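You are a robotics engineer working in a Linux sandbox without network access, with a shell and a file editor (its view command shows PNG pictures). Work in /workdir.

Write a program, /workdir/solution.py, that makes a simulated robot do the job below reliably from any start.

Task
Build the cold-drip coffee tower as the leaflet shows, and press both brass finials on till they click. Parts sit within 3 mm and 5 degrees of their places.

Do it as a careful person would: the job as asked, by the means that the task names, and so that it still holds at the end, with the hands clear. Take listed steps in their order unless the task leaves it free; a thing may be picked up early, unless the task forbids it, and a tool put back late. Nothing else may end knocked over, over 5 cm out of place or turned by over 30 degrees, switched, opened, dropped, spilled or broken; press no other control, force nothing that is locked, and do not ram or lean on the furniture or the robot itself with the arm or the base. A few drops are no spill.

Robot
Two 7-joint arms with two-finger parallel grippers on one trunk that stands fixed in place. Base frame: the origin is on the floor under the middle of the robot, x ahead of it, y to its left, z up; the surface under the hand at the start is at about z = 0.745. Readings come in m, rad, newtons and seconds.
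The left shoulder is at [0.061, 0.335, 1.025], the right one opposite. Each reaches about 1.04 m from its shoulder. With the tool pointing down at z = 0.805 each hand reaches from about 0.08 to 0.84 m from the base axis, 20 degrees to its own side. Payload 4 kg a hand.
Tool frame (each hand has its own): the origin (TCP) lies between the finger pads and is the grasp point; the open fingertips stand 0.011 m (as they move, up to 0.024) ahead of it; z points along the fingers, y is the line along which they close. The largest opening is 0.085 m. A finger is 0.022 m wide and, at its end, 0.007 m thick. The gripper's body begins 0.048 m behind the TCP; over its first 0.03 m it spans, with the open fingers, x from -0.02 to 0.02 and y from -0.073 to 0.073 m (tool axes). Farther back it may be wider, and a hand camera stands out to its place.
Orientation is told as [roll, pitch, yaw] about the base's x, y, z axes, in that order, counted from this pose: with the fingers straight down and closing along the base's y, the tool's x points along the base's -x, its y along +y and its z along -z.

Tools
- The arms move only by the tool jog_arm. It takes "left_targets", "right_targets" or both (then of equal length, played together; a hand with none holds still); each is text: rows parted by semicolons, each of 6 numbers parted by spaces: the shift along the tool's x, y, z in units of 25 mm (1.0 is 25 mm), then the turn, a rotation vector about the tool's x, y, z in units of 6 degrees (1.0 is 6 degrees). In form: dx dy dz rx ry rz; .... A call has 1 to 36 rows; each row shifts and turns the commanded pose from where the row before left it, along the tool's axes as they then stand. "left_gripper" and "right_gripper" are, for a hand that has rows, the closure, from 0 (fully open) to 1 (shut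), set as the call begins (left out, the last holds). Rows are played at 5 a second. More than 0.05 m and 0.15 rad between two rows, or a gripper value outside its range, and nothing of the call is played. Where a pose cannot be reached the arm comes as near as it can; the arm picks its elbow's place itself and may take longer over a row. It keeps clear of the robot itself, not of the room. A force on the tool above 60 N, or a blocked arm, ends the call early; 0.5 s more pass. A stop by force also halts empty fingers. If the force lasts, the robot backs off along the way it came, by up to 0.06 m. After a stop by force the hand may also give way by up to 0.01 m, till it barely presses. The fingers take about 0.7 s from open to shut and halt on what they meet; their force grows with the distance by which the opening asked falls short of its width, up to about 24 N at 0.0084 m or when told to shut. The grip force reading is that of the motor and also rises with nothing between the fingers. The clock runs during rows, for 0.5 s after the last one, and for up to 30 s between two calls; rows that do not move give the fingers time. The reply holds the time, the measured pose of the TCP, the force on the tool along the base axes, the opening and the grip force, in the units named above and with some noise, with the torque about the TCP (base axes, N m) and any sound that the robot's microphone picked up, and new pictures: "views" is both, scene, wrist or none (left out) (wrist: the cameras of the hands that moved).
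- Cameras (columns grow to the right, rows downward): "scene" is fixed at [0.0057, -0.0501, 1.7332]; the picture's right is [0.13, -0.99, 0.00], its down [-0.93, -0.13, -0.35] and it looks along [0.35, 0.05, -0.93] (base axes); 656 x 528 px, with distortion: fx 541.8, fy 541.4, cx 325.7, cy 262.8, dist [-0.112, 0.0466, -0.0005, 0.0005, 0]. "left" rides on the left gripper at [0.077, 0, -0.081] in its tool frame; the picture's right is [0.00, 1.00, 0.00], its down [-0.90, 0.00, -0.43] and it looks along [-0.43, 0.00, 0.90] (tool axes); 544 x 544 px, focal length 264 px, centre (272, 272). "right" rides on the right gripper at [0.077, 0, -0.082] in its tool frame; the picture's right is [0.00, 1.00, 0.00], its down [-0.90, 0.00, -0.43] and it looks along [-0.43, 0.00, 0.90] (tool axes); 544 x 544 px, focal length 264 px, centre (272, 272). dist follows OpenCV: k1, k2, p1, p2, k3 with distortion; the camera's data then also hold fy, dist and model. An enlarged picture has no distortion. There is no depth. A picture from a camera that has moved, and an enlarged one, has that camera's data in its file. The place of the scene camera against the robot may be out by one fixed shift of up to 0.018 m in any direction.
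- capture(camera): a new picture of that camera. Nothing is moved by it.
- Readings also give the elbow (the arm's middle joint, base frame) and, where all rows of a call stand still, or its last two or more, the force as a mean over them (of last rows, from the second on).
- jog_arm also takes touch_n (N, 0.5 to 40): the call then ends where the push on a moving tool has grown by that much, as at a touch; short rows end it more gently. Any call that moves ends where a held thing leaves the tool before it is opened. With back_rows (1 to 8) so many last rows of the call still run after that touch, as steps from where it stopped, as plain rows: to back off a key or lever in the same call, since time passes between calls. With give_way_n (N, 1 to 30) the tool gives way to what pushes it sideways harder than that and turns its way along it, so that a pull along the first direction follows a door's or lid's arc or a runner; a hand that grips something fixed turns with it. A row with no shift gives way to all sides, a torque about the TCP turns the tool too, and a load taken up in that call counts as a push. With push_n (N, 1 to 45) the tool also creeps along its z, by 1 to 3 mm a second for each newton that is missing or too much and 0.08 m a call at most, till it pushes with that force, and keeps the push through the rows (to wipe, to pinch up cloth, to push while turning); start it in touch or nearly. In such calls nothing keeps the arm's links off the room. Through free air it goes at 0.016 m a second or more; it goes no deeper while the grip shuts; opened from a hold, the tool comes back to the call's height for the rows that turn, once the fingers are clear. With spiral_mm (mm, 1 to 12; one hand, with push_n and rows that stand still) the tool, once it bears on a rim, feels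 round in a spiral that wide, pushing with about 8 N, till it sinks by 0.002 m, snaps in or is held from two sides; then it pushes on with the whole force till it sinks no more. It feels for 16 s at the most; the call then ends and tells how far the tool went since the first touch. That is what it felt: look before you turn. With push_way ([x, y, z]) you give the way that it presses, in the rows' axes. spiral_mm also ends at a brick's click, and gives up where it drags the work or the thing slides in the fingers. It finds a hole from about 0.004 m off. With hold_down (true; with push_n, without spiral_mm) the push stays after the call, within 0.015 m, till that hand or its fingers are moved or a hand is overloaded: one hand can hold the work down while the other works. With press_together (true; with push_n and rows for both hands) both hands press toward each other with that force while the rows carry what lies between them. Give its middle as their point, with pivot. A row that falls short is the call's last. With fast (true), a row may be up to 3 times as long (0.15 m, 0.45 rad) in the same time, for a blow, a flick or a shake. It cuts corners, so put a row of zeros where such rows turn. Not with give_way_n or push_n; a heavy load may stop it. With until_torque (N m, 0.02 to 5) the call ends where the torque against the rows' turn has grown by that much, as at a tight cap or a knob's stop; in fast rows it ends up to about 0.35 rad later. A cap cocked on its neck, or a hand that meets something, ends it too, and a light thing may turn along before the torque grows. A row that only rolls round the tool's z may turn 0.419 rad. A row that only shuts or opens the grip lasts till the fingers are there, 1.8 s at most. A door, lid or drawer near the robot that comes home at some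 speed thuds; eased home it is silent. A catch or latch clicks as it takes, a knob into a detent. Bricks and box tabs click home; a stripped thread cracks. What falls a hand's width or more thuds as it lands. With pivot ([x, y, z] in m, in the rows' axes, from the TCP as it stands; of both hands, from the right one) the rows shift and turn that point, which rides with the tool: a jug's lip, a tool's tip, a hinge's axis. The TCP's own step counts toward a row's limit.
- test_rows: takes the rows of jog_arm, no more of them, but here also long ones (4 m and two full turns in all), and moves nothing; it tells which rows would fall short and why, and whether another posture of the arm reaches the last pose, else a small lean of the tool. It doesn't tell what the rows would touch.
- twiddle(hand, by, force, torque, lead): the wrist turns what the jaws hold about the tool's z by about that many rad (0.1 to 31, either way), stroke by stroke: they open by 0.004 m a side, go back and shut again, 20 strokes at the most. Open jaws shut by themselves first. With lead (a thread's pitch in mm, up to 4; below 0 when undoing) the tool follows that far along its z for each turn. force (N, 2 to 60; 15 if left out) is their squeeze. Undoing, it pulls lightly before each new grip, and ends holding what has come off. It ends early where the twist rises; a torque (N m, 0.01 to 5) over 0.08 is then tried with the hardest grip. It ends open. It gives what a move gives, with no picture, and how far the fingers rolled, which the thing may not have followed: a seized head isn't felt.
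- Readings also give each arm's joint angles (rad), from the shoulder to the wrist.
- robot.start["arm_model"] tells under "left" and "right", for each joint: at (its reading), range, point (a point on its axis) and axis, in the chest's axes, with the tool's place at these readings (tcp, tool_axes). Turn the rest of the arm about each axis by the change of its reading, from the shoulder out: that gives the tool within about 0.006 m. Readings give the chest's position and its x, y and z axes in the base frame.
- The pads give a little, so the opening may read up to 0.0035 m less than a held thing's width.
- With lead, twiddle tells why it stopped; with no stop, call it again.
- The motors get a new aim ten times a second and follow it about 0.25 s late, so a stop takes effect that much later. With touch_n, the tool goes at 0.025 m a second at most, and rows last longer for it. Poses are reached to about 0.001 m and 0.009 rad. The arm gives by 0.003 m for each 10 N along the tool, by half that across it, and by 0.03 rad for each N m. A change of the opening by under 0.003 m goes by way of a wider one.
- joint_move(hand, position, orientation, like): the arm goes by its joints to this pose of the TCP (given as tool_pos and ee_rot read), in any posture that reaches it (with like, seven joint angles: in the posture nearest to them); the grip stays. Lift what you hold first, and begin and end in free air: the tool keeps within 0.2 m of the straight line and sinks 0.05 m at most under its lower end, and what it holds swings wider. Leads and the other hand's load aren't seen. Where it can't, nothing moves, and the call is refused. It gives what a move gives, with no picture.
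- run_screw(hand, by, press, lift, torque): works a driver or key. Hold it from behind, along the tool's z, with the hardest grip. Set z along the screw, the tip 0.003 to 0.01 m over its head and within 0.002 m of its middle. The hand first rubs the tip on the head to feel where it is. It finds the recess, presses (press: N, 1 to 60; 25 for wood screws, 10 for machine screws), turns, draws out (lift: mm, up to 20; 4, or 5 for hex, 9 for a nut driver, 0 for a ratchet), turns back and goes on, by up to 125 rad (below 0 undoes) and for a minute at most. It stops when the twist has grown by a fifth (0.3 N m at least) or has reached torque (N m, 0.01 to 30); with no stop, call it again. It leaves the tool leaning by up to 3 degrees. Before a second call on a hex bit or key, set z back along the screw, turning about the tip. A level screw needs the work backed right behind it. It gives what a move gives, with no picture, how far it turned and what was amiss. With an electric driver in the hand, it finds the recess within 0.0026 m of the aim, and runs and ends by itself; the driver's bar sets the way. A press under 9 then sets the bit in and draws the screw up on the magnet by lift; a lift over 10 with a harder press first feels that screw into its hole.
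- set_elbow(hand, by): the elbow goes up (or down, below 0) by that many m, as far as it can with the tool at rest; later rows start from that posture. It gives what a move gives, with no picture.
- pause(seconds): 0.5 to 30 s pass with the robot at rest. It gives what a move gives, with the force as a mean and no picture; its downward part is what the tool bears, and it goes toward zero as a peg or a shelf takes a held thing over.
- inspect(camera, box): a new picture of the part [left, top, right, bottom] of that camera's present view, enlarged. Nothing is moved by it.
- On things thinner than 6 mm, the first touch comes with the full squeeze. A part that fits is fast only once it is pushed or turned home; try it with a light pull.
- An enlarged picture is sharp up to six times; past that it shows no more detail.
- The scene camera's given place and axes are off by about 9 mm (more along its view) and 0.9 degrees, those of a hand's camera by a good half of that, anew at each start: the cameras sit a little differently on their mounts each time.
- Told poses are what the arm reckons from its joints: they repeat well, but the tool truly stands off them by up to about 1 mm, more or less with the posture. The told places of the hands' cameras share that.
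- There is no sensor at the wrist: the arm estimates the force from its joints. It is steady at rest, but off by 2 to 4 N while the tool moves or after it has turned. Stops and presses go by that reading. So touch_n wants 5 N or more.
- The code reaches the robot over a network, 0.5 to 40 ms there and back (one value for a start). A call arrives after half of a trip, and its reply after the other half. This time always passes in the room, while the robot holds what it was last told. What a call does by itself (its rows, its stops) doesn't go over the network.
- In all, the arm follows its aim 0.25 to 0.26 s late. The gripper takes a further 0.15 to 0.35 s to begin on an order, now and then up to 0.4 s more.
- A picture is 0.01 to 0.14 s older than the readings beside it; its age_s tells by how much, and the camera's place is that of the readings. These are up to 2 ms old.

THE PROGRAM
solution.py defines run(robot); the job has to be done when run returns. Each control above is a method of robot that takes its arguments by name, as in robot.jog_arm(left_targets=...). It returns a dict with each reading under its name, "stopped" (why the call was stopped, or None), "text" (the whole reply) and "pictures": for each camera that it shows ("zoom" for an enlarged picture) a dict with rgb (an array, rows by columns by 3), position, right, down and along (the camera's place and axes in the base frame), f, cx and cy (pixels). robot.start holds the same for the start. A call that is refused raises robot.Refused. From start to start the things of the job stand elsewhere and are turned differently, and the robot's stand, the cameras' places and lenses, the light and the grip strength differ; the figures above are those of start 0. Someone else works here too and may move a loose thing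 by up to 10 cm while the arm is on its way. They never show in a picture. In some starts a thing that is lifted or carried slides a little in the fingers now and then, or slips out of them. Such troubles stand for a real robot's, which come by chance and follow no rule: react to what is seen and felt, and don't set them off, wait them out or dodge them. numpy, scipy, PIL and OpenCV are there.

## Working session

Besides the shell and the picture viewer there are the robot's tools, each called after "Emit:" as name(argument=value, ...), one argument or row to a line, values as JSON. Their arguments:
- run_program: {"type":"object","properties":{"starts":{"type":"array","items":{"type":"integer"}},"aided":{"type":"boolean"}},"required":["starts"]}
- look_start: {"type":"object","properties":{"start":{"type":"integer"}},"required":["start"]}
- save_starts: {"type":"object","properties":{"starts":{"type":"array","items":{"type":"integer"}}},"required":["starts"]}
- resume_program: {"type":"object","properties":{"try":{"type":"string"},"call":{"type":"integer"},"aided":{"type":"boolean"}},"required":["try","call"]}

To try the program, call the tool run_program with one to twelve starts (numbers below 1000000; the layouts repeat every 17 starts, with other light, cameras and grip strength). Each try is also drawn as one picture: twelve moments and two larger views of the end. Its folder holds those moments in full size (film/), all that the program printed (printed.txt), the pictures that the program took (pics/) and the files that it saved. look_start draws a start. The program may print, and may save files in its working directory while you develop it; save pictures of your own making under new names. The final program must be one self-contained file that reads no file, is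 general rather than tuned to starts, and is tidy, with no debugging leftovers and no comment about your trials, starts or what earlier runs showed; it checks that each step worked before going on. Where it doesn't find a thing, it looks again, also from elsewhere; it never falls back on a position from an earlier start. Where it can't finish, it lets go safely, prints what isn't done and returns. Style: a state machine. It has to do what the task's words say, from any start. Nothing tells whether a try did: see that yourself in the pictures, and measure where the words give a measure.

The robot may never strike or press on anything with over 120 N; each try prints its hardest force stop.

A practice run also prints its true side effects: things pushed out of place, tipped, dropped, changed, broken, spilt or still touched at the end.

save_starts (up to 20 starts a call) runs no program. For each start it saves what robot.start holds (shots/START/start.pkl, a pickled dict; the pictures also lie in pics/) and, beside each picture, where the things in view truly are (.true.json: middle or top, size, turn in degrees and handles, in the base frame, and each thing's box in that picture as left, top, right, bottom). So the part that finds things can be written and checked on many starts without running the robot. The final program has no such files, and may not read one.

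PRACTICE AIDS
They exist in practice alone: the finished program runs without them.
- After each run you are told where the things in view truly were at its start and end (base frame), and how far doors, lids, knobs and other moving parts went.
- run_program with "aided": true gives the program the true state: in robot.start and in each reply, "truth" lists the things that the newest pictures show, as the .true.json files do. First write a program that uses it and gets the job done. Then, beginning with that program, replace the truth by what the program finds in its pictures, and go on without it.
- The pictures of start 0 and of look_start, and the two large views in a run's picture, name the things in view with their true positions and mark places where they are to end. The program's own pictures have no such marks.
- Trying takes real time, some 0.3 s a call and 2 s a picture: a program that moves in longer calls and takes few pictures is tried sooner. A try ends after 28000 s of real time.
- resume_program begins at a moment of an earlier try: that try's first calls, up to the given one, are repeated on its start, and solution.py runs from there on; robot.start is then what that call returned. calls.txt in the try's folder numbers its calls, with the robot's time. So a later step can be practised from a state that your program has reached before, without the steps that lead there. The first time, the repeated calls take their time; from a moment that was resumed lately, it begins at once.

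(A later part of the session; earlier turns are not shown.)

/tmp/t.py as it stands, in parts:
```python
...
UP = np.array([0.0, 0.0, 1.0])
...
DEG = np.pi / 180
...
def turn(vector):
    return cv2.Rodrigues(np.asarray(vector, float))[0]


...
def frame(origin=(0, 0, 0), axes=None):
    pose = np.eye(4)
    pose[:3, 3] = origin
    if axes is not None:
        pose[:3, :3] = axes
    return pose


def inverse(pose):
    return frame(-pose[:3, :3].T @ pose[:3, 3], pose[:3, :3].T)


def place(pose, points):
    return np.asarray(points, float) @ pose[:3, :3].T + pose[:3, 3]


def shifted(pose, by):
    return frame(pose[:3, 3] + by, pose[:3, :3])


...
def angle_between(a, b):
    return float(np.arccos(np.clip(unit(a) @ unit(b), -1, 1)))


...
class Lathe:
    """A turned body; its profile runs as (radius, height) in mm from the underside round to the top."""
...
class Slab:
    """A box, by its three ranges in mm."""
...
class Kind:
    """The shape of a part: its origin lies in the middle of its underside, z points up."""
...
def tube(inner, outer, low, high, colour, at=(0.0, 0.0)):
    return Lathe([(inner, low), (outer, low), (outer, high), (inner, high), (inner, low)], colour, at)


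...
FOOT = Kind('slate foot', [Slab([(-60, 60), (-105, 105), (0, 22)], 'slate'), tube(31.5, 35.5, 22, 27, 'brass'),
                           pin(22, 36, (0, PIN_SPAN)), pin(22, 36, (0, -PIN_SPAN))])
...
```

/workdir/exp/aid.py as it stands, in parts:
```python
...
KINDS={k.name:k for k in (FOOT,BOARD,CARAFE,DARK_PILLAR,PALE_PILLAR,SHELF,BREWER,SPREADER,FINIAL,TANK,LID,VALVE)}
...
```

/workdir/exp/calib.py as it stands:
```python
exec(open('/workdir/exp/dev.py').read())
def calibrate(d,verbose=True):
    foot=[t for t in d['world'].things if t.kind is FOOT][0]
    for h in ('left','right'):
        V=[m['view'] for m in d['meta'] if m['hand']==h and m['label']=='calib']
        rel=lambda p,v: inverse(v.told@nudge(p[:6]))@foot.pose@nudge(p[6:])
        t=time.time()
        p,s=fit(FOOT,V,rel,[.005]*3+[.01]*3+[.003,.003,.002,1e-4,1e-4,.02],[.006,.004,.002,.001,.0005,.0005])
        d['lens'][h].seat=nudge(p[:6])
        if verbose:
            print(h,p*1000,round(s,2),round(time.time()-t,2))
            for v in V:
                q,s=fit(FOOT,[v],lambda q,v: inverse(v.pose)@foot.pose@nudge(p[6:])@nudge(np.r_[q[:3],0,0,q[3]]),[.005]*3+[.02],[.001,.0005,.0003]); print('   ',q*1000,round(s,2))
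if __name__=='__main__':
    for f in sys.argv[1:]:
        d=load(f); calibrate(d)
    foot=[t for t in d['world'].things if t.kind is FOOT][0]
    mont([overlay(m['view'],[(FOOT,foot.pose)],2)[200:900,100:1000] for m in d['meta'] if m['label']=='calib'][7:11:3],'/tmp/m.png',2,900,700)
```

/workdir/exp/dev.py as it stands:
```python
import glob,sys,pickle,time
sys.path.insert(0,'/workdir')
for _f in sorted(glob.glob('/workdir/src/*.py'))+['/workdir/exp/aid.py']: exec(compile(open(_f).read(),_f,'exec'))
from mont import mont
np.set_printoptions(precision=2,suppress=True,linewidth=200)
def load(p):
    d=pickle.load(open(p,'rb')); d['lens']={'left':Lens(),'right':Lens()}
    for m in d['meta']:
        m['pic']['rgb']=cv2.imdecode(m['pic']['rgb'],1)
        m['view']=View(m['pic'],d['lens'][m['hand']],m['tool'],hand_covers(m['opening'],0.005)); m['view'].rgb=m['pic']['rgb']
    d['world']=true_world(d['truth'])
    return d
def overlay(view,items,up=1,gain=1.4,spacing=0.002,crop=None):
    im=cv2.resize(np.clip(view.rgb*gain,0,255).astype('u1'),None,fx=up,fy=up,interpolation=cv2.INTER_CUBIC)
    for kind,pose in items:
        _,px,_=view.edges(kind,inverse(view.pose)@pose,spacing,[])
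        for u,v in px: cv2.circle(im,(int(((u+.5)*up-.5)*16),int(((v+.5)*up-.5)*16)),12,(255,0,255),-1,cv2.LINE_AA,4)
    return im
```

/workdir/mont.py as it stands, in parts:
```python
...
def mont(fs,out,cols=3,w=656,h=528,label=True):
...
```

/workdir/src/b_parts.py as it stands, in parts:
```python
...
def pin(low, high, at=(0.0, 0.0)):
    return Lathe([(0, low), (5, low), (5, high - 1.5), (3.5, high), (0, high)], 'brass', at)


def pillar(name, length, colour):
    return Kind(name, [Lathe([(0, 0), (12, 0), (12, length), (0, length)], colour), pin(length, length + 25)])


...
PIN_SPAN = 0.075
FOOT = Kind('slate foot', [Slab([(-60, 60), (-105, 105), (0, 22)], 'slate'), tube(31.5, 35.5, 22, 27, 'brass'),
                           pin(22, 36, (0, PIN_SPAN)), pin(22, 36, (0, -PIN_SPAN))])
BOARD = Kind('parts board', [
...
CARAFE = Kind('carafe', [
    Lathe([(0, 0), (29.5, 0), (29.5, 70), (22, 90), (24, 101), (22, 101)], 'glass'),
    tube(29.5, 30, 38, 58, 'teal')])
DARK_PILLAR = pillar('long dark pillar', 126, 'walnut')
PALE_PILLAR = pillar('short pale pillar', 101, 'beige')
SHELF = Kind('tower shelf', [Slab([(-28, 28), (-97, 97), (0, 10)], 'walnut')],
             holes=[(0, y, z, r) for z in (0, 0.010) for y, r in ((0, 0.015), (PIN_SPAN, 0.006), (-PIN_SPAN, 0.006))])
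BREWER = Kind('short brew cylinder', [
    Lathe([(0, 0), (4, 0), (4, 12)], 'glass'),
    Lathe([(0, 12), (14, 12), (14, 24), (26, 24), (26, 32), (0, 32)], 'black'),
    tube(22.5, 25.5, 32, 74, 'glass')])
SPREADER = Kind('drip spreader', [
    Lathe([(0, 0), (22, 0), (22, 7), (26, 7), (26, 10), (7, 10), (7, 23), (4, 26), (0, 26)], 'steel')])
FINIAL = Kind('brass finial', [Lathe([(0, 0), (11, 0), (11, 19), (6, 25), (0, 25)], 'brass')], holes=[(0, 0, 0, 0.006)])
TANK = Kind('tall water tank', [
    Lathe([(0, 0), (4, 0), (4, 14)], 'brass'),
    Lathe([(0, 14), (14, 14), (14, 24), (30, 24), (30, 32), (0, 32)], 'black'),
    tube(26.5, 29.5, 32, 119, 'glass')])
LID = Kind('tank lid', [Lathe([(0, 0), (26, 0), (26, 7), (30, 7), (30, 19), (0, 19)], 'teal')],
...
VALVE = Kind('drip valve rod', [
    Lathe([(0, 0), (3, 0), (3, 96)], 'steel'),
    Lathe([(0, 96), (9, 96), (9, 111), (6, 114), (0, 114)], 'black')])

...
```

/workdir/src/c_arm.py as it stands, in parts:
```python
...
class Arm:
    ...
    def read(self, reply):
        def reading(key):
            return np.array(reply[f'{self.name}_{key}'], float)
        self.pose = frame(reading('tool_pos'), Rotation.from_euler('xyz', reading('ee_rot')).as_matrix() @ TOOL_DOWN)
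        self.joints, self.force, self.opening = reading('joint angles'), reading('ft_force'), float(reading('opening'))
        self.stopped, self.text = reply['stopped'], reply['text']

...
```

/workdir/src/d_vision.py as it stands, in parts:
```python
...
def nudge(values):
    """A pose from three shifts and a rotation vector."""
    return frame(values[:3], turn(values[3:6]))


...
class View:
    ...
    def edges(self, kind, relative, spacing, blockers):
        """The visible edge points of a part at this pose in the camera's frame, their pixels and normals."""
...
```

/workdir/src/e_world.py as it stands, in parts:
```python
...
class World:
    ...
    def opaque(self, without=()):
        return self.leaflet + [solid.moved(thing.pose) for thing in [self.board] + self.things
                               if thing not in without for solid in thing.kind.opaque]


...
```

View /tmp/m.png

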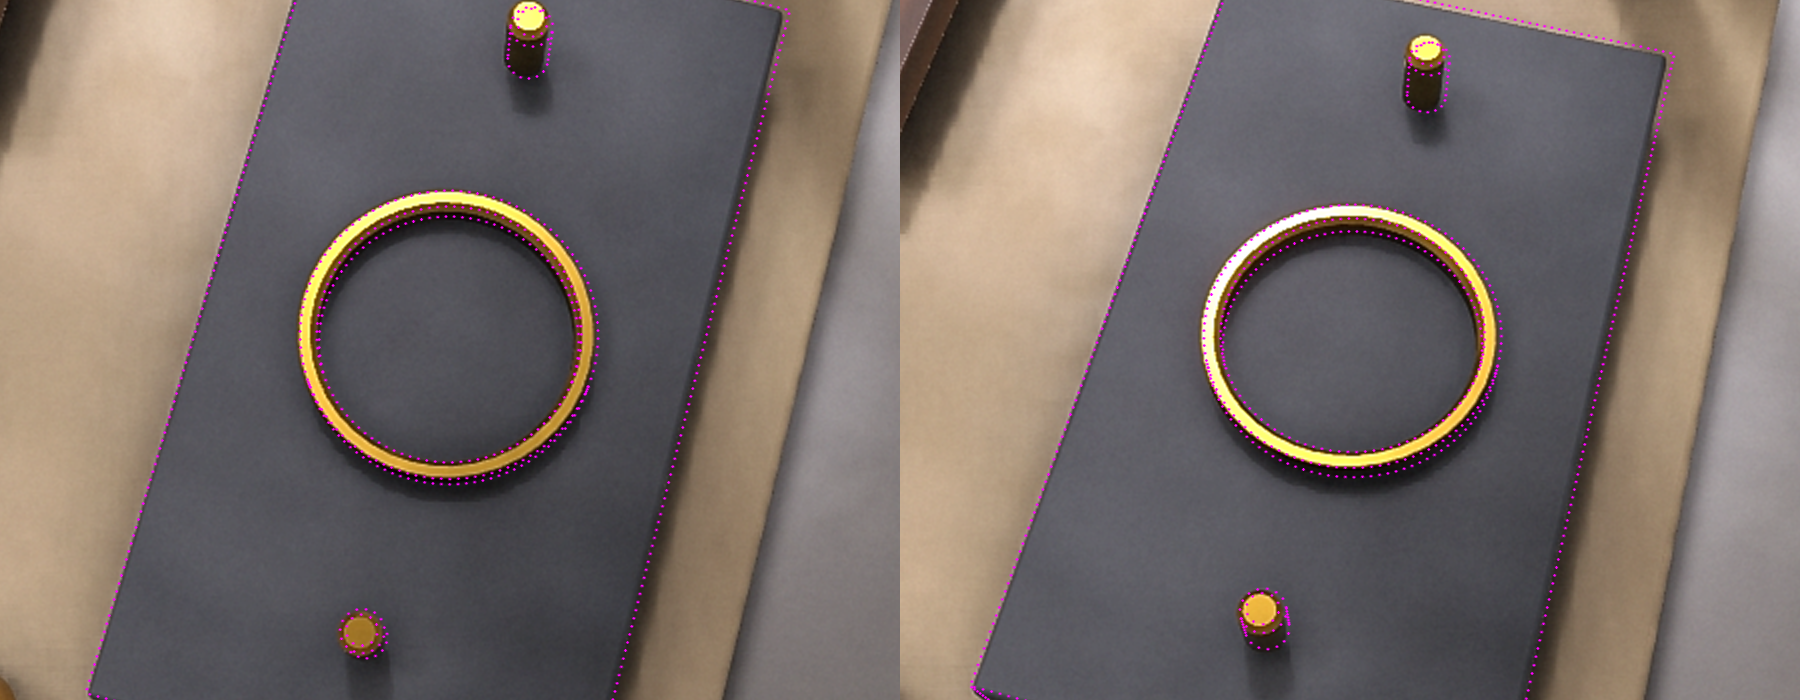

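```bash
cd /workdir && sed -i "s/(0, 22)\], 'slate'), tube(31.5, 35.5, 22, 27, 'brass')/(0, 20)], 'slate'), tube(31.5, 35.5, 20, 25, 'brass')/; s/pin(22, 36, (0, PIN_SPAN)), pin(22, 36, (0, -PIN_SPAN))/pin(20, 36, (0, PIN_SPAN)), pin(20, 36, (0, -PIN_SPAN))/" src/b_parts.py && cat > exp/close.py <<'E'
__name__='x'
exec(open('/workdir/exp/calib.py').read())
ims=[]
for f,sel in [('runs/008_start13/data.pkl',sys.argv[1].split(',')),('runs/008_start16/data.pkl',sys.argv[2].split(','))]:
    d=load(f); calibrate(d,False)
    print([(i,m['hand'][0],m['kind']) for i,m in enumerate(d['meta']) if m['label']=='close'])
    for i in sel:
        if not i: continue
        m=d['meta'][int(i)]; ims.append(np.clip(m['view'].rgb*1.4,0,255).astype('u1'))
if ims: mont(ims,'/tmp/m.png',4,480,480)
E
python3 exp/close.py "" ""
```

```text
[(11, 'l', 'carafe'), (12, 'l', 'carafe'), (13, 'l', 'long dark pillar'), (14, 'l', 'long dark pillar'), (15, 'l', 'tower shelf'), (16, 'l', 'tower shelf'), (17, 'l', 'short brew cylinder'), (18, 'l', 'short brew cylinder'), (19, 'l', 'drip spreader'), (20, 'l', 'drip spreader'), (32, 'r', 'short pale pillar'), (33, 'r', 'short pale pillar'), (34, 'r', 'tower shelf'), (35, 'r', 'tall water tank'), (36, 'r', 'tall water tank'), (37, 'r', 'tank lid'), (38, 'r', 'tank lid'), (39, 'r', 'drip valve rod'), (40, 'r', 'drip valve rod'), (41, 'r', 'brass finial'), (42, 'r', 'brass finial')]
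[(11, 'l', 'carafe'), (12, 'l', 'carafe'), (13, 'l', 'long dark pillar'), (14, 'l', 'long dark pillar'), (15, 'l', 'tower shelf'), (16, 'l', 'tower shelf'), (17, 'l', 'short brew cylinder'), (18, 'l', 'short brew cylinder'), (19, 'l', 'drip spreader'), (20, 'l', 'drip spreader'), (32, 'r', 'short pale pillar'), (33, 'r', 'short pale pillar'), (34, 'r', 'tower shelf'), (35, 'r', 'tower shelf'), (36, 'r', 'tall water tank'), (37, 'r', 'tank lid'), (38, 'r', 'tank lid'), (39, 'r', 'drip valve rod'), (40, 'r', 'drip valve rod'), (41, 'r', 'brass finial'), (42, 'r', 'brass finial'), (43, 'r', 'brass finial')]
```

```bash
cd /workdir && python3 exp/close.py "11,17,19,35,37,39,41,32" "17,36,39,34" >/dev/null
```

```text
(no output)
```

View /tmp/m.png

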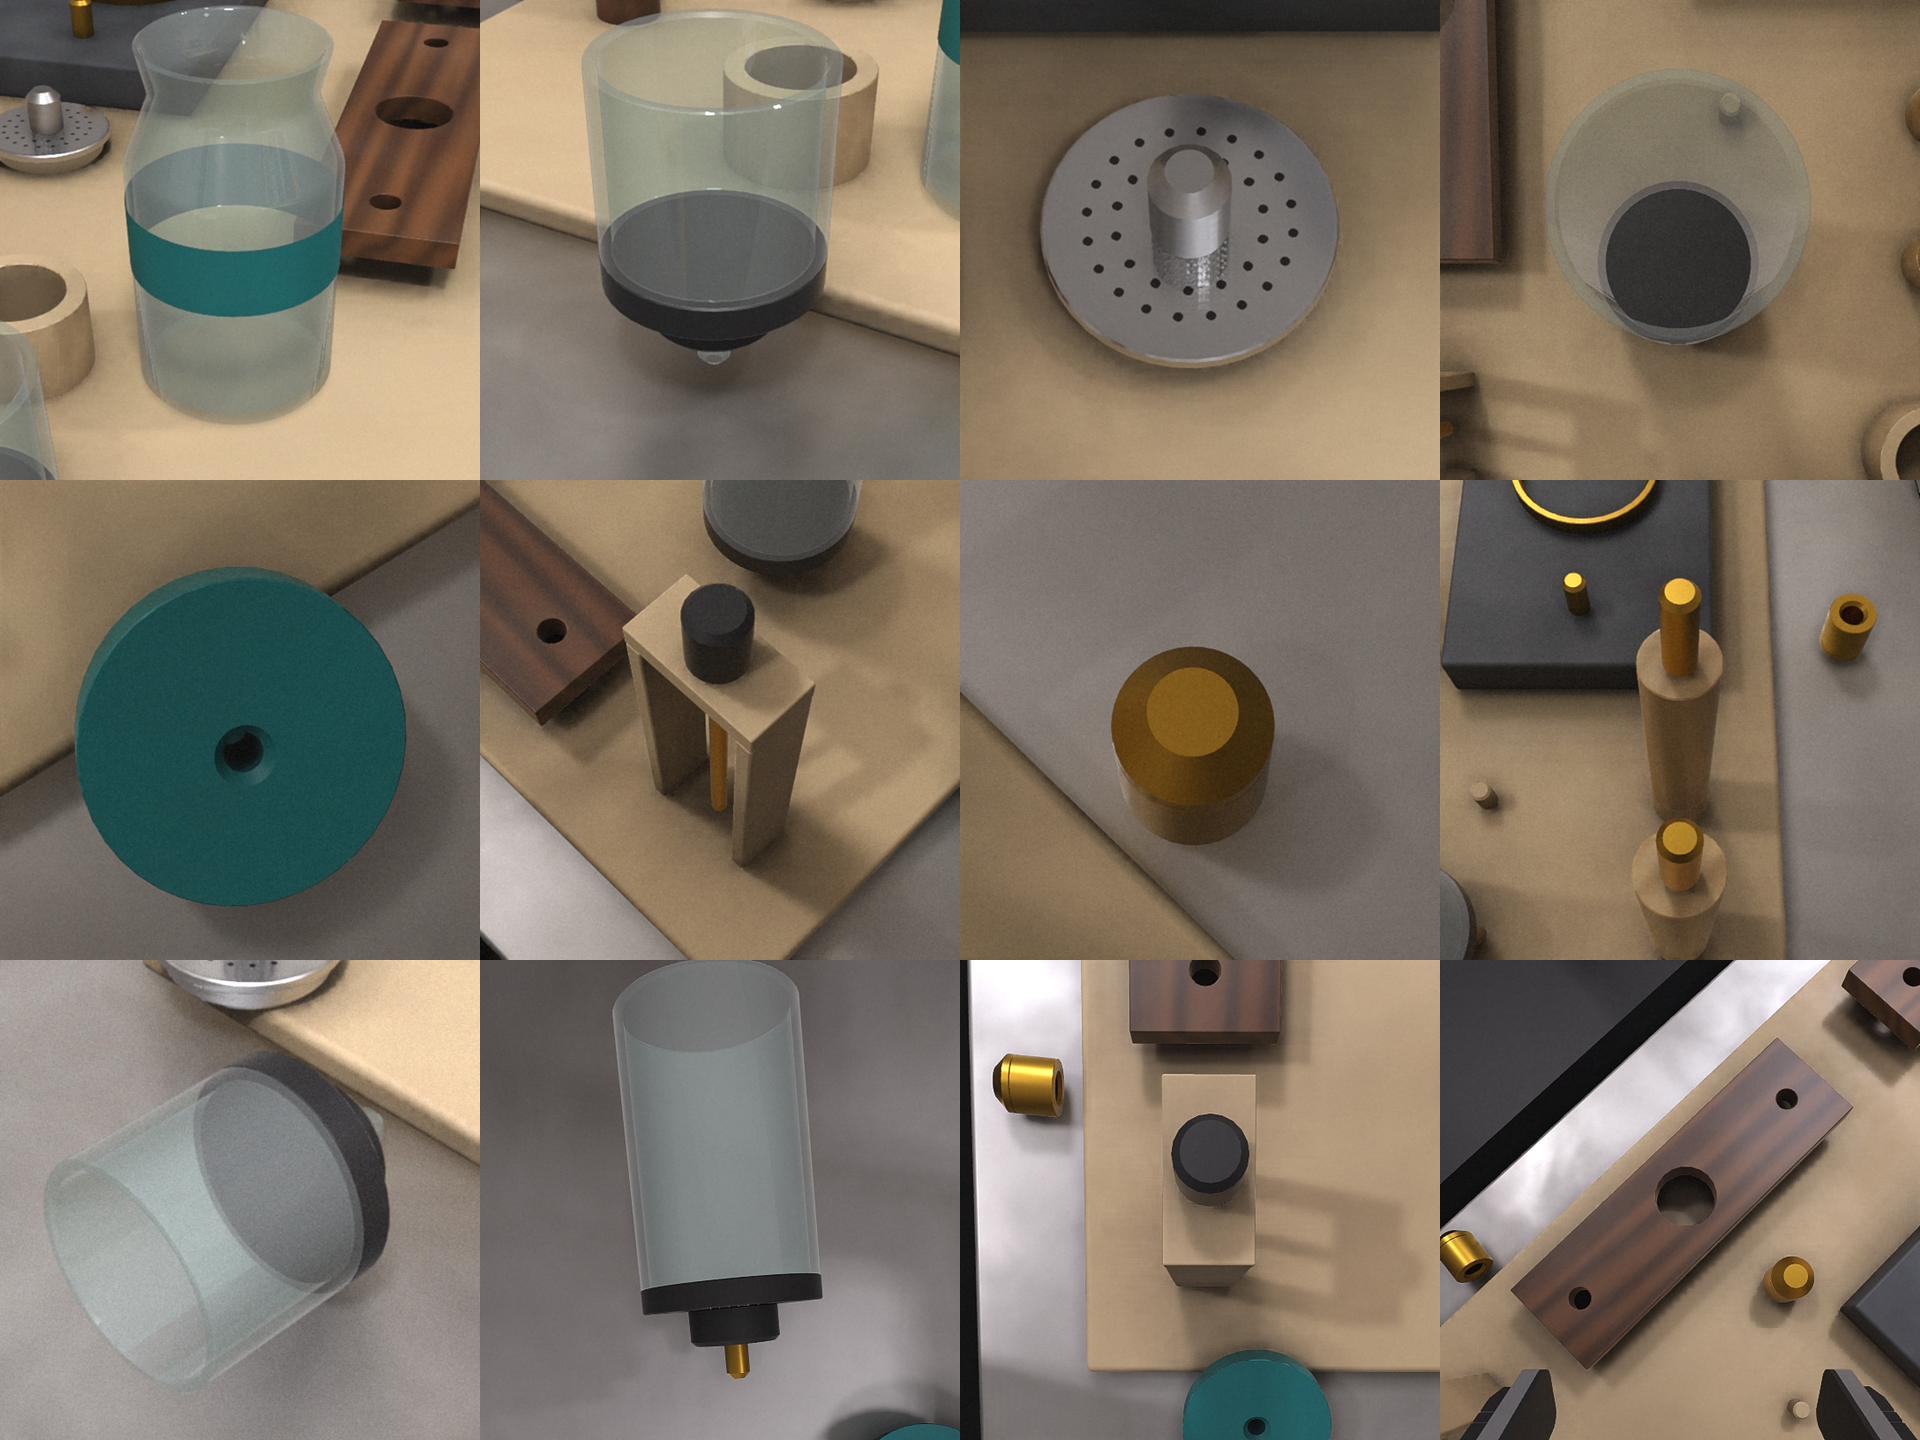

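```bash
cd /workdir && cat > exp/dims.py <<'E'
__name__='x'
exec(open('/workdir/exp/calib.py').read())
B={
'carafe':(lambda r,rb,b0,b1,s,rn,zn,rt,rti:Kind('',[Lathe([(0,0),(r,0),(r,s),(rn,zn),(rt,101),(rti,101)],'glass'),tube(r,rb,b0,b1,'teal')]),[29.5,30,38,58,70,22,90,24,22]),
'long dark pillar':(lambda r,l,rp,c,rc:Kind('',[Lathe([(0,0),(r,0),(r,l),(0,l)],'x'),Lathe([(0,l),(rp,l),(rp,c),(rc,151),(0,151)],'x')]),[12,126,5,149.5,3.5]),
'short pale pillar':(lambda r,l,rp,c,rc:Kind('',[Lathe([(0,0),(r,0),(r,l),(0,l)],'x'),Lathe([(0,l),(rp,l),(rp,c),(rc,126),(0,126)],'x')]),[12,101,5,124.5,3.5]),
'tower shelf':(lambda w,l,r0,r1,s:Kind('',[Slab([(-w,w),(-l,l),(0,10)],'x')],holes=[(0,y/1000,.01,r/1000) for y,r in ((0,r0),(s,r1),(-s,r1))]),[28,97,15,6,75]),
'short brew cylinder':(lambda rs,z0,rp,z1,rb,z2,ri,ro:Kind('',[Lathe([(0,0),(rs,0),(rs,z0)],'glass'),Lathe([(0,z0),(rp,z0),(rp,z1),(rb,z1),(rb,z2),(0,z2)],'x'),tube(ri,ro,z2,74,'glass')]),[4,12,14,24,26,32,22.5,25.5]),
'tall water tank':(lambda rs,z0,rp,z1,rb,z2,ri,ro:Kind('',[Lathe([(0,0),(rs,0),(rs,z0)],'x'),Lathe([(0,z0),(rp,z0),(rp,z1),(rb,z1),(rb,z2),(0,z2)],'x'),tube(ri,ro,z2,119,'glass')]),[4,14,14,24,30,32,26.5,29.5]),
'drip spreader':(lambda rp,z0,r,z1,rk,z2,rt:Kind('',[Lathe([(0,0),(rp,0),(rp,z0),(r,z0),(r,z1),(rk,z1),(rk,z2),(rt,26),(0,26)],'x')]),[22,7,26,10,7,23,4]),
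'brass finial':(lambda r,z,rt,h1,h2:Kind('',[Lathe([(0,0),(r,0),(r,z),(rt,25),(0,25)],'x')],holes=[(0,0,0,h1/1000)]),[11,19,6,6.5,5]),
'tank lid':(lambda rp,z,r,h:Kind('',[Lathe([(0,0),(rp,0),(rp,z),(r,z),(r,19),(0,19)],'x')],holes=[(0,0,.019,h/1000)]),[26,7,30,5.5]),
'drip valve rod':(lambda rs,z0,r,z1,rt:Kind('',[Lathe([(0,0),(rs,0),(rs,z0)],'x'),Lathe([(0,z0),(r,z0),(r,z1),(rt,114),(0,114)],'x')]),[3,96,9,111,6]),
'slate foot':(lambda w,l,h,ri,ro,hr,rp,c,rc,s:Kind('',[Slab([(-w,w),(-l,l),(0,h)],'x'),tube(ri,ro,h,hr,'x')]+[Lathe([(0,h),(rp,h),(rp,c),(rc,36),(0,36)],'x',(0,k*s/1000)) for k in (-1,1)]),[60,105,20,31.5,35.5,25,5,34.5,3.5,75]),
}
def score(k,inst):
    tot=0
    for V,pose in inst:
        for v in V:
            pts,px,n=v.edges(k,inverse(v.pose)@pose,0.001 if k.round else 0.002,[])
            if len(pts)<5: continue
            g=[cv2.remap(v.image,(px+s*n).astype('f4')[None],None,1)[0] for s in (-1,1)]
            g=np.linalg.norm(g[1]-g[0],axis=1)/2
            tot+=(np.log1p(g/(2*v.noise+0.003))-0.3).sum()
    return tot
D=[load(f) for f in sys.argv[2:]]
for d in D: calibrate(d,False)
ims=[]
for name in [n for n in B if any(a in n for a in sys.argv[1].split(','))]:
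    mk,x=B[name]; x=np.array(x,float); inst=[]
    for d in D:
        groups={}
        for m in d['meta']:
            if m['label']=='close' and m['kind']==name: groups.setdefault(tuple(m['true'][:3,3]),[[],m['true']])[0].append(m['view'])
            if m['label']=='calib' and name=='slate foot': groups.setdefault(m['hand']+str(len(groups)),[[],[t for t in d['world'].things if t.kind is FOOT][0].pose])[0].append(m['view'])
        inst+=list(groups.values())
    k=mk(*x); c=frame((0,0,k.height/2))
    def refit(k,V,pose,reaches):
        up=abs(pose[2,2])>0.999
        p,s=fit(k,V,lambda p,v: inverse(v.pose)@shifted(pose@c@nudge(np.r_[0,0,0,p[3:]])@inverse(c),p[:3]),[.003,.003,.0007]+([1e-3,1e-3] if up else [.1,.1])+[1e-4 if k.round else .01],reaches)
        return shifted(pose@c@nudge(np.r_[0,0,0,p[3:]])@inverse(c),p[:3]),s
    for I in inst:
        V,pose=I
        if abs(pose[2,2])<0.999:
            mid=place(pose,c[:3,3]); c_=[refit(k,V,frame(mid,turn([0,0,a])@pose[:3,:3])@inverse(c),[.004,.002,.001]) for a in np.arange(18)*20*DEG]
            I[1]=max(c_,key=lambda z:z[1])[0]
        I[1],s=refit(k,V,I[1],[.002,.001,.0005])
    for it,rng in enumerate([3,2,1,.5]):
        for j in range(len(x)):
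            t=np.linspace(-rng,rng,21); sc=[]
            for e in t:
                y=x.copy(); y[j]+=e
                try: sc.append(score(mk(*y),inst))
                except Exception: sc.append(-1e9)
            x[j]+=t[int(np.argmax(np.array(sc)-1e-3*np.abs(t)))]
        k=mk(*x); S=[]
        for I in inst: I[1],s=refit(k,I[0],I[1],[.001,.0005,.0003]); S.append(s)
    print(name,dict(zip(mk.__code__.co_varnames,np.round(x,1).tolist())),np.round(S,2))
    ims+=[overlay(v,[(k,p)],1,1.3,0.002) for V,p in inst for v in V][:int(12/len(sys.argv[1].split(',')))]
mont(ims[:12],'/tmp/m.png',4,480,480)
E
time python3 exp/dims.py "foot,pillar,shelf,finial,lid,rod,spreader,carafe,brew,water" runs/008_start13/data.pkl runs/008_start16/data.pkl
```

```text
carafe {'r': 30.6, 'rb': 30.8, 'b0': 38.8, 'b1': 58.4, 's': 67.9, 'rn': 19.5, 'zn': 89.4, 'rt': 24.6, 'rti': 24.6} [0.53 0.56]
long dark pillar {'r': 12.1, 'l': 125.3, 'rp': 5.0, 'c': 149.8, 'rc': 3.6} [0.69 0.74]
short pale pillar {'r': 12.0, 'l': 100.1, 'rp': 5.0, 'c': 124.7, 'rc': 3.6} [0.73 0.8 ]
tower shelf {'w': 28.2, 'l': 98.0, 'r0': 15.6, 'r1': 5.8, 's': 75.9} [0.66 0.77 0.65 0.69]
short brew cylinder {'rs': 3.7, 'z0': 12.2, 'rp': 13.8, 'z1': 23.9, 'rb': 25.8, 'z2': 31.8, 'ri': 26.0, 'ro': 26.0} [0.69 0.64]
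tall water tank {'rs': 3.8, 'z0': 12.3, 'rp': 14.8, 'z1': 24.2, 'rb': 27.1, 'z2': 32.3, 'ri': 27.1, 'ro': 30.3} [0.62 0.74]
drip spreader {'rp': 26.2, 'z0': 8.6, 'r': 26.2, 'z1': 8.6, 'rk': 7.0, 'z2': 22.1, 'rt': 4.3} [0.75 0.67]
brass finial {'r': 11.0, 'z': 20.2, 'rt': 6.1, 'h1': 6.5, 'h2': 5.0} [0.88 0.94 0.85]
tank lid {'rp': 30.2, 'z': 6.8, 'r': 30.1, 'h': 5.7} [0.8  0.83]
drip valve rod {'rs': 2.9, 'z0': 95.9, 'r': 9.0, 'z1': 111.8, 'rt': 7.4} [0.66 0.67]
slate foot {'w': 60.0, 'l': 105.3, 'h': 20.1, 'ri': 31.2, 'ro': 35.4, 'hr': 25.4, 'rp': 5.1, 'c': 35.6, 'rc': 4.8, 's': 75.5} [0.72 0.67 0.77 0.81 0.71 0.78 0.59 0.63 0.74 0.78 0.6  0.76 0.67 0.65 0.69 0.75 0.65 0.73 0.65 0.69 0.8  0.84 0.65 0.83]
real	2m11.848s
user	2m10.910s
sys	0m0.929s
```

View /tmp/m.png

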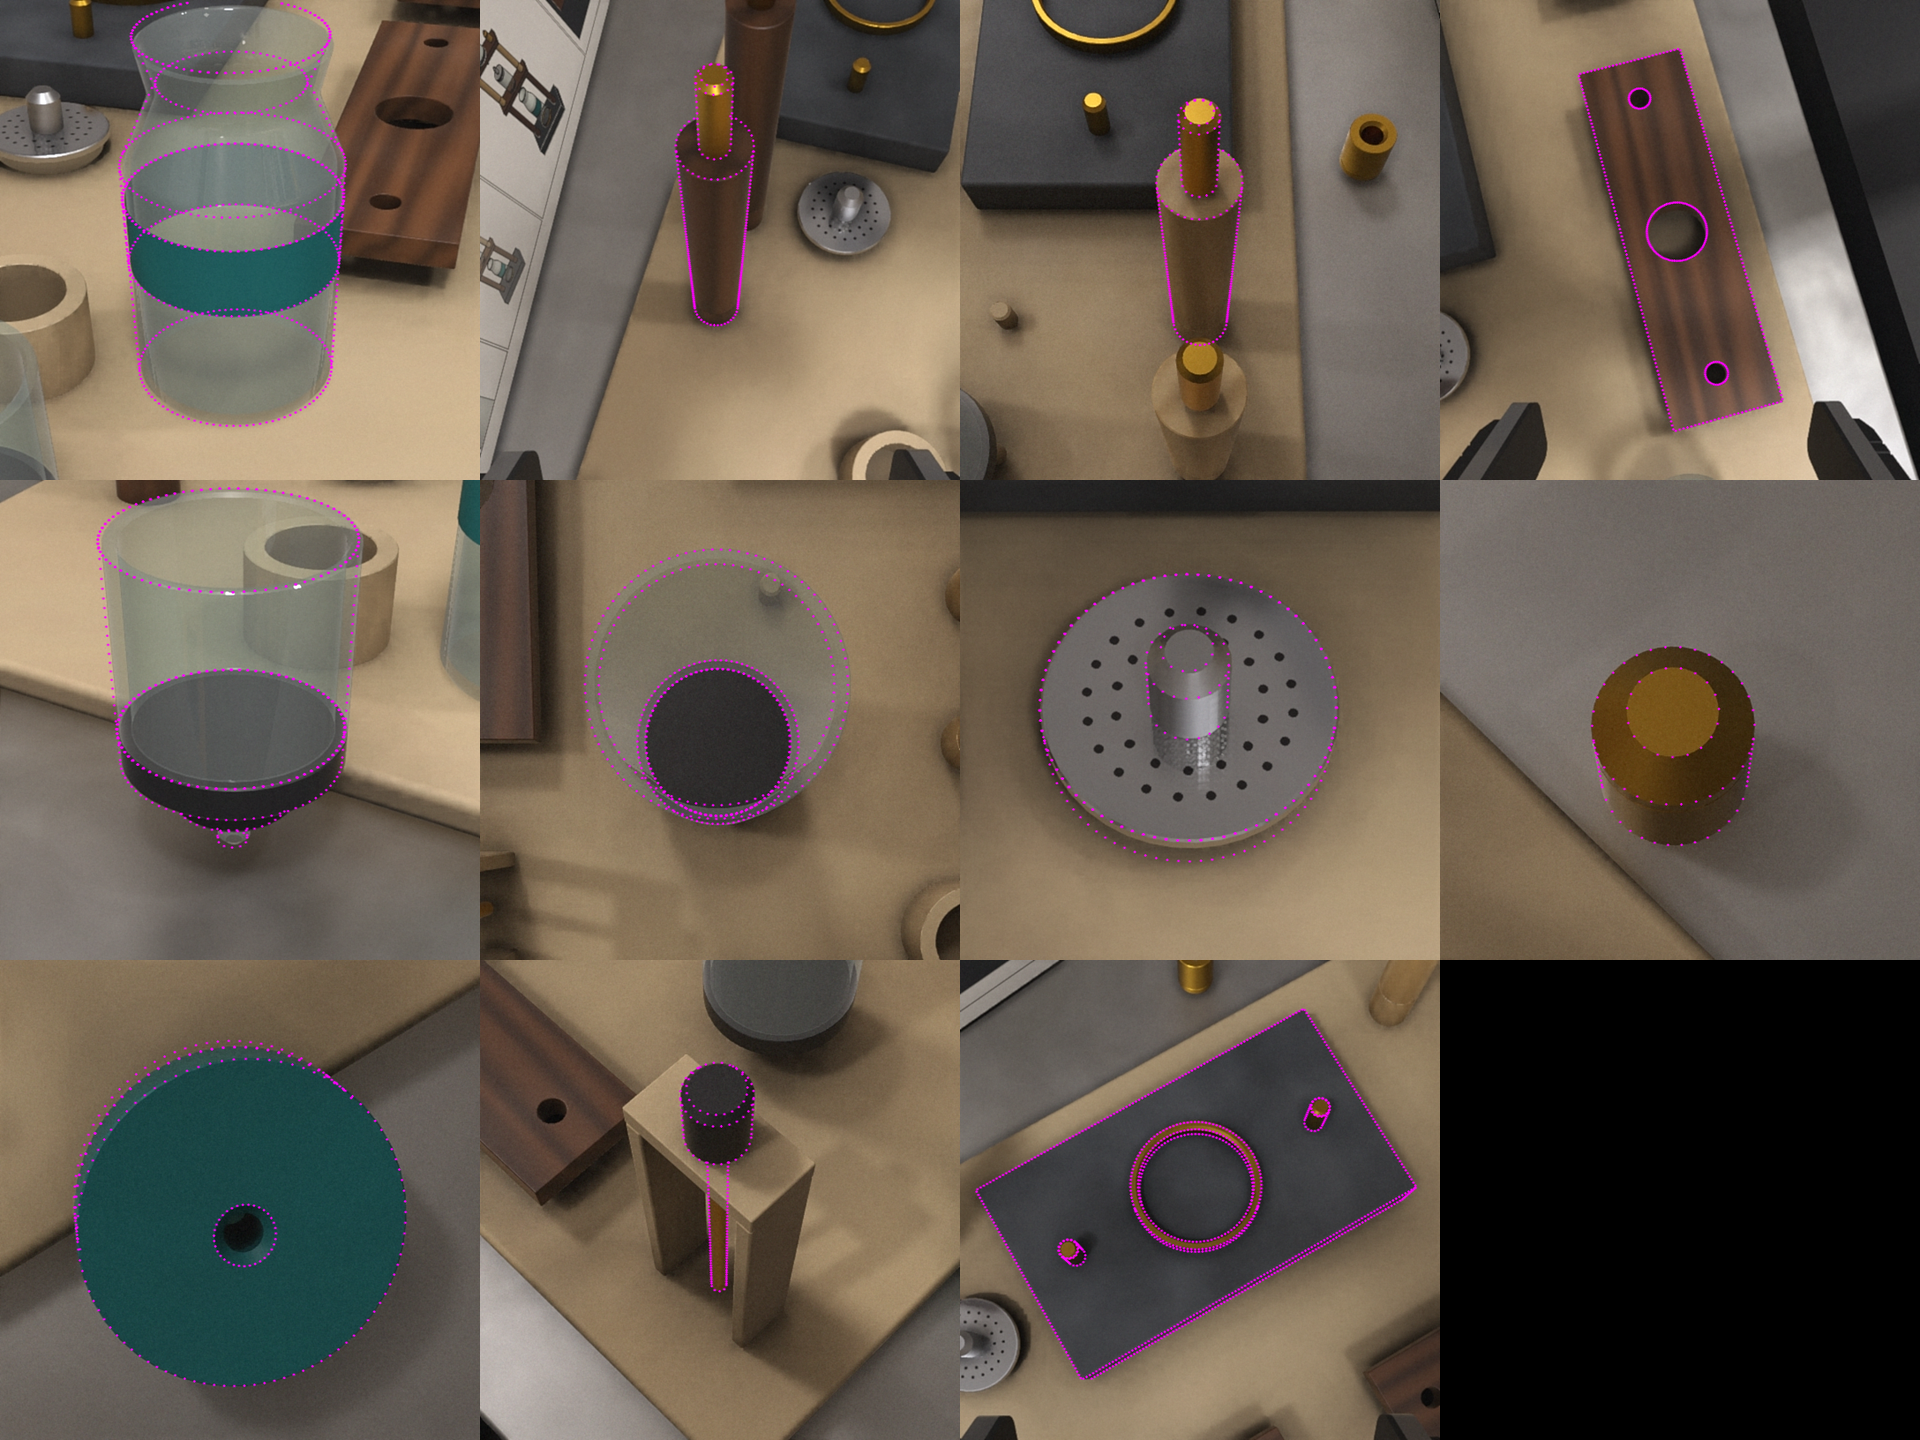

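```bash
cd /workdir && python3 - <<'E'
s=open('src/b_parts.py').read()
s=s.replace("pin(length, length + 25)","pin(length, length + 26)").replace("126, 'walnut'","125, 'walnut'").replace("101, 'beige'","100, 'beige'")
s=s.replace("tube(31.5, 35.5, 20, 25, 'brass')","tube(31.2, 35.3, 20, 25, 'brass')")
s=s.replace("Lathe([(0, 0), (29.5, 0), (29.5, 70), (22, 90), (24, 101), (22, 101)], 'glass'),\n    tube(29.5, 30, 38, 58, 'teal')","Lathe([(0, 0), (28.5, 0), (30, 2), (30, 66), (27.5, 76), (21, 88), (24.3, 101)], 'glass'),\n    Lathe([(30.3, 38.3), (30.3, 58)], 'teal')")
s=s.replace("((0, 0.015), (PIN_SPAN, 0.006), (-PIN_SPAN, 0.006))","((0, 0.0154), (PIN_SPAN, 0.0057), (-PIN_SPAN, 0.0057))")
s=s.replace("Lathe([(0, 0), (4, 0), (4, 12)], 'glass')","Lathe([(0, 0), (2.5, 0), (3.8, 1.5), (3.8, 12)], 'glass')").replace("Lathe([(0, 0), (4, 0), (4, 14)], 'brass')","Lathe([(0, 0), (2.5, 0), (3.8, 1.5), (3.8, 12)], 'brass')")
s=s.replace("[(0, 12), (14, 12), (14, 24), (26, 24)","[(0, 12), (13, 12), (14.5, 13.5), (14.5, 24), (26, 24)").replace("[(0, 14), (14, 14), (14, 24), (30, 24)","[(0, 12), (13, 12), (14.5, 13.5), (14.5, 24), (30, 24)")
s=s.replace("tube(22.5, 25.5, 32, 74","tube(23, 25.9, 32, 74").replace("tube(26.5, 29.5, 32, 119","tube(27, 29.9, 32, 119")
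s=s.replace("(22, 7), (26, 7), (26, 10), (7, 10), (7, 23), (4, 26)","(22, 6), (26, 6), (26, 9), (7, 9), (7, 22), (4.2, 26)")
s=s.replace("(11, 19), (6, 25)","(11, 20), (6, 25)").replace("holes=[(0, 0, 0, 0.006)]","holes=[(0, 0, 0, 0.0067), (0, 0, 0, 0.0052)]")
s=s.replace("(3, 96)], 'steel')","(3, 96)], 'brass')").replace("(9, 111), (6, 114)","(9, 112), (7.2, 114)")
open('src/b_parts.py','w').write(s)
E
cat > exp/acc.py <<'E'
__name__='x'
exec(open('/workdir/exp/calib.py').read())
for f in sys.argv[1:]:
    d=load(f)
    import io,contextlib
    b=io.StringIO()
    with contextlib.redirect_stdout(b): calibrate(d)
    print('\n'.join(l for l in b.getvalue().split('\n') if l[:1] in 'lr' and l))
    for m in d['meta']:
        if m['label']!='close' or m['true'][2,2]<0.999: continue
        k=KINDS[m['kind']]; v=m['view']; W=d['world']
        t=[t for t in W.things if np.allclose(t.pose,m['true'])][0]
        out=[]
        for sz in (1e-5,.003):
            p,s=fit(k,[v],lambda p,v: inverse(v.pose)@shifted(m['true']@nudge(np.r_[0,0,0,0,0,p[3]]),p[:3]),[.003,.003,sz,1e-5 if k.round else .02],[.002,.001,.0005,.0003],W.opaque([t])); out.append(p*1000)
        print('%-20s %s lean %3.0f'%(m['kind'],m['hand'][0],np.degrees(angle_between(m['tool'][:3,2],-UP))),out[0][:2],out[1],round(s,2))
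E
python3 exp/acc.py runs/008_start13/data.pkl runs/008_start16/data.pkl
```

```text
left [ 0.91  4.98 -3.76  3.82  0.5  11.25  0.03  1.03 -1.61 -0.   -0.   -6.64] 0.67 0.37
right [ 1.58 -2.62 -0.14  8.42  1.36  1.15 -0.3  -0.33  0.1  -0.   -0.   -1.3 ] 0.65 0.37
carafe               l lean  70 [-0.89 -0.65] [-0.26 -2.36 -1.75 -0.  ] 0.5
carafe               l lean  20 [-0.45  0.5 ] [-0.5   0.44  0.26  0.  ] 0.52
long dark pillar     l lean  40 [-1.47  2.33] [-0.8   0.28 -2.19  0.  ] 0.72
long dark pillar     l lean  20 [-0.61  0.9 ] [-0.37  1.05 -1.    0.  ] 0.85
tower shelf          l lean  30 [-0.32  2.13] [-0.38  1.92 -0.58 -5.07] 0.74
tower shelf          l lean  10 [-0.38  0.68] [-0.38  0.62  0.3  -5.35] 0.71
short brew cylinder  l lean  70 [-2.93  3.23] [-1.31  0.46 -1.96 -0.  ] 0.75
short brew cylinder  l lean  20 [-0.59  0.62] [-0.58  0.67 -0.17 -0.  ] 0.82
drip spreader        l lean  40 [-0.89  1.87] [-0.9   1.38 -0.87  0.  ] 0.81
drip spreader        l lean  20 [-0.41  0.37] [-0.17  0.43 -1.21  0.  ] 0.87
short pale pillar    r lean  40 [ 0.01 -0.38] [ 0.01 -0.44  0.08  0.  ] 0.78
short pale pillar    r lean  20 [-0.33 -0.54] [-0.23 -0.66 -0.68  0.  ] 0.71
tower shelf          r lean  20 [-0.36 -0.83] [-0.54 -0.27  1.37 -1.21] 0.76
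tall water tank      r lean  20 [-0.16 -1.  ] [-0.06 -1.46  1.68 -0.  ] 0.68
tall water tank      r lean  20 [-0.39 -0.61] [-0.47 -0.31  1.36  0.  ] 0.71
drip valve rod       r lean  40 [ 0.53 -0.64] [ 1.16  0.03 -1.31  0.  ] 0.76
drip valve rod       r lean  20 [-0.42 -0.56] [-0.42 -0.66 -0.43  0.  ] 0.79
brass finial         r lean  30 [ 0.07 -1.17] [-0.15 -1.38  0.88 -0.  ] 0.87
brass finial         r lean  20 [ 0.08 -1.31] [-0.05 -1.44  1.15 -0.  ] 0.9
left [-2.72 -2.29  6.72  0.21  0.39 -2.1   0.18  1.07 -0.75 -0.   -0.   -0.8 ] 0.61 0.5
right [-1.54  3.98 -4.76 16.69  2.24 -2.61 -0.69 -0.25  0.81 -0.   -0.    4.44] 0.69 0.4
carafe               l lean  70 [ 0.85 -0.88] [-0.43  1.16  0.55 -0.  ] 0.46
carafe               l lean  20 [0.16 0.67] [ 0.08  0.54  1.35 -0.  ] 0.47
long dark pillar     l lean  40 [0.08 0.37] [ 0.24 -0.26 -0.71  0.  ] 0.7
long dark pillar     l lean  20 [-0.33  0.95] [-0.25  1.02 -0.37  0.  ] 0.81
tower shelf          l lean  30 [0.66 1.13] [0.79 1.27 0.48 0.39] 0.71
tower shelf          l lean  10 [ 0.15 -0.04] [ 0.23  0.64  1.16 -0.97] 0.65
drip spreader        l lean  30 [-0.   0.8] [-0.13  1.05  0.76 -0.  ] 0.67
drip spreader        l lean  20 [-0.13  1.01] [-0.16  1.07  0.36 -0.  ] 0.68
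short pale pillar    r lean  40 [-0.59  0.77] [-0.79  0.19  0.86  0.  ] 0.8
short pale pillar    r lean  20 [-0.7  -0.75] [-0.6  -0.81 -0.5   0.  ] 0.85
tower shelf          r lean  30 [-0.63  0.8 ] [-0.13 -0.46  2.07  4.96] 0.78
tower shelf          r lean  10 [-0.98 -1.37] [-0.95 -0.5   2.48  3.55] 0.76
drip valve rod       r lean  20 [-0.4   0.13] [-0.4   0.07  0.23  0.  ] 0.92
drip valve rod       r lean  20 [-1.   -0.64] [-0.99 -0.65 -0.07 -0.  ] 0.82
brass finial         r lean  30 [-0.72  0.65] [-0.53 -0.1   1.88 -0.  ] 0.92
brass finial         r lean  20 [-0.58 -0.47] [-0.95 -0.23  2.18 -0.  ] 0.89
```

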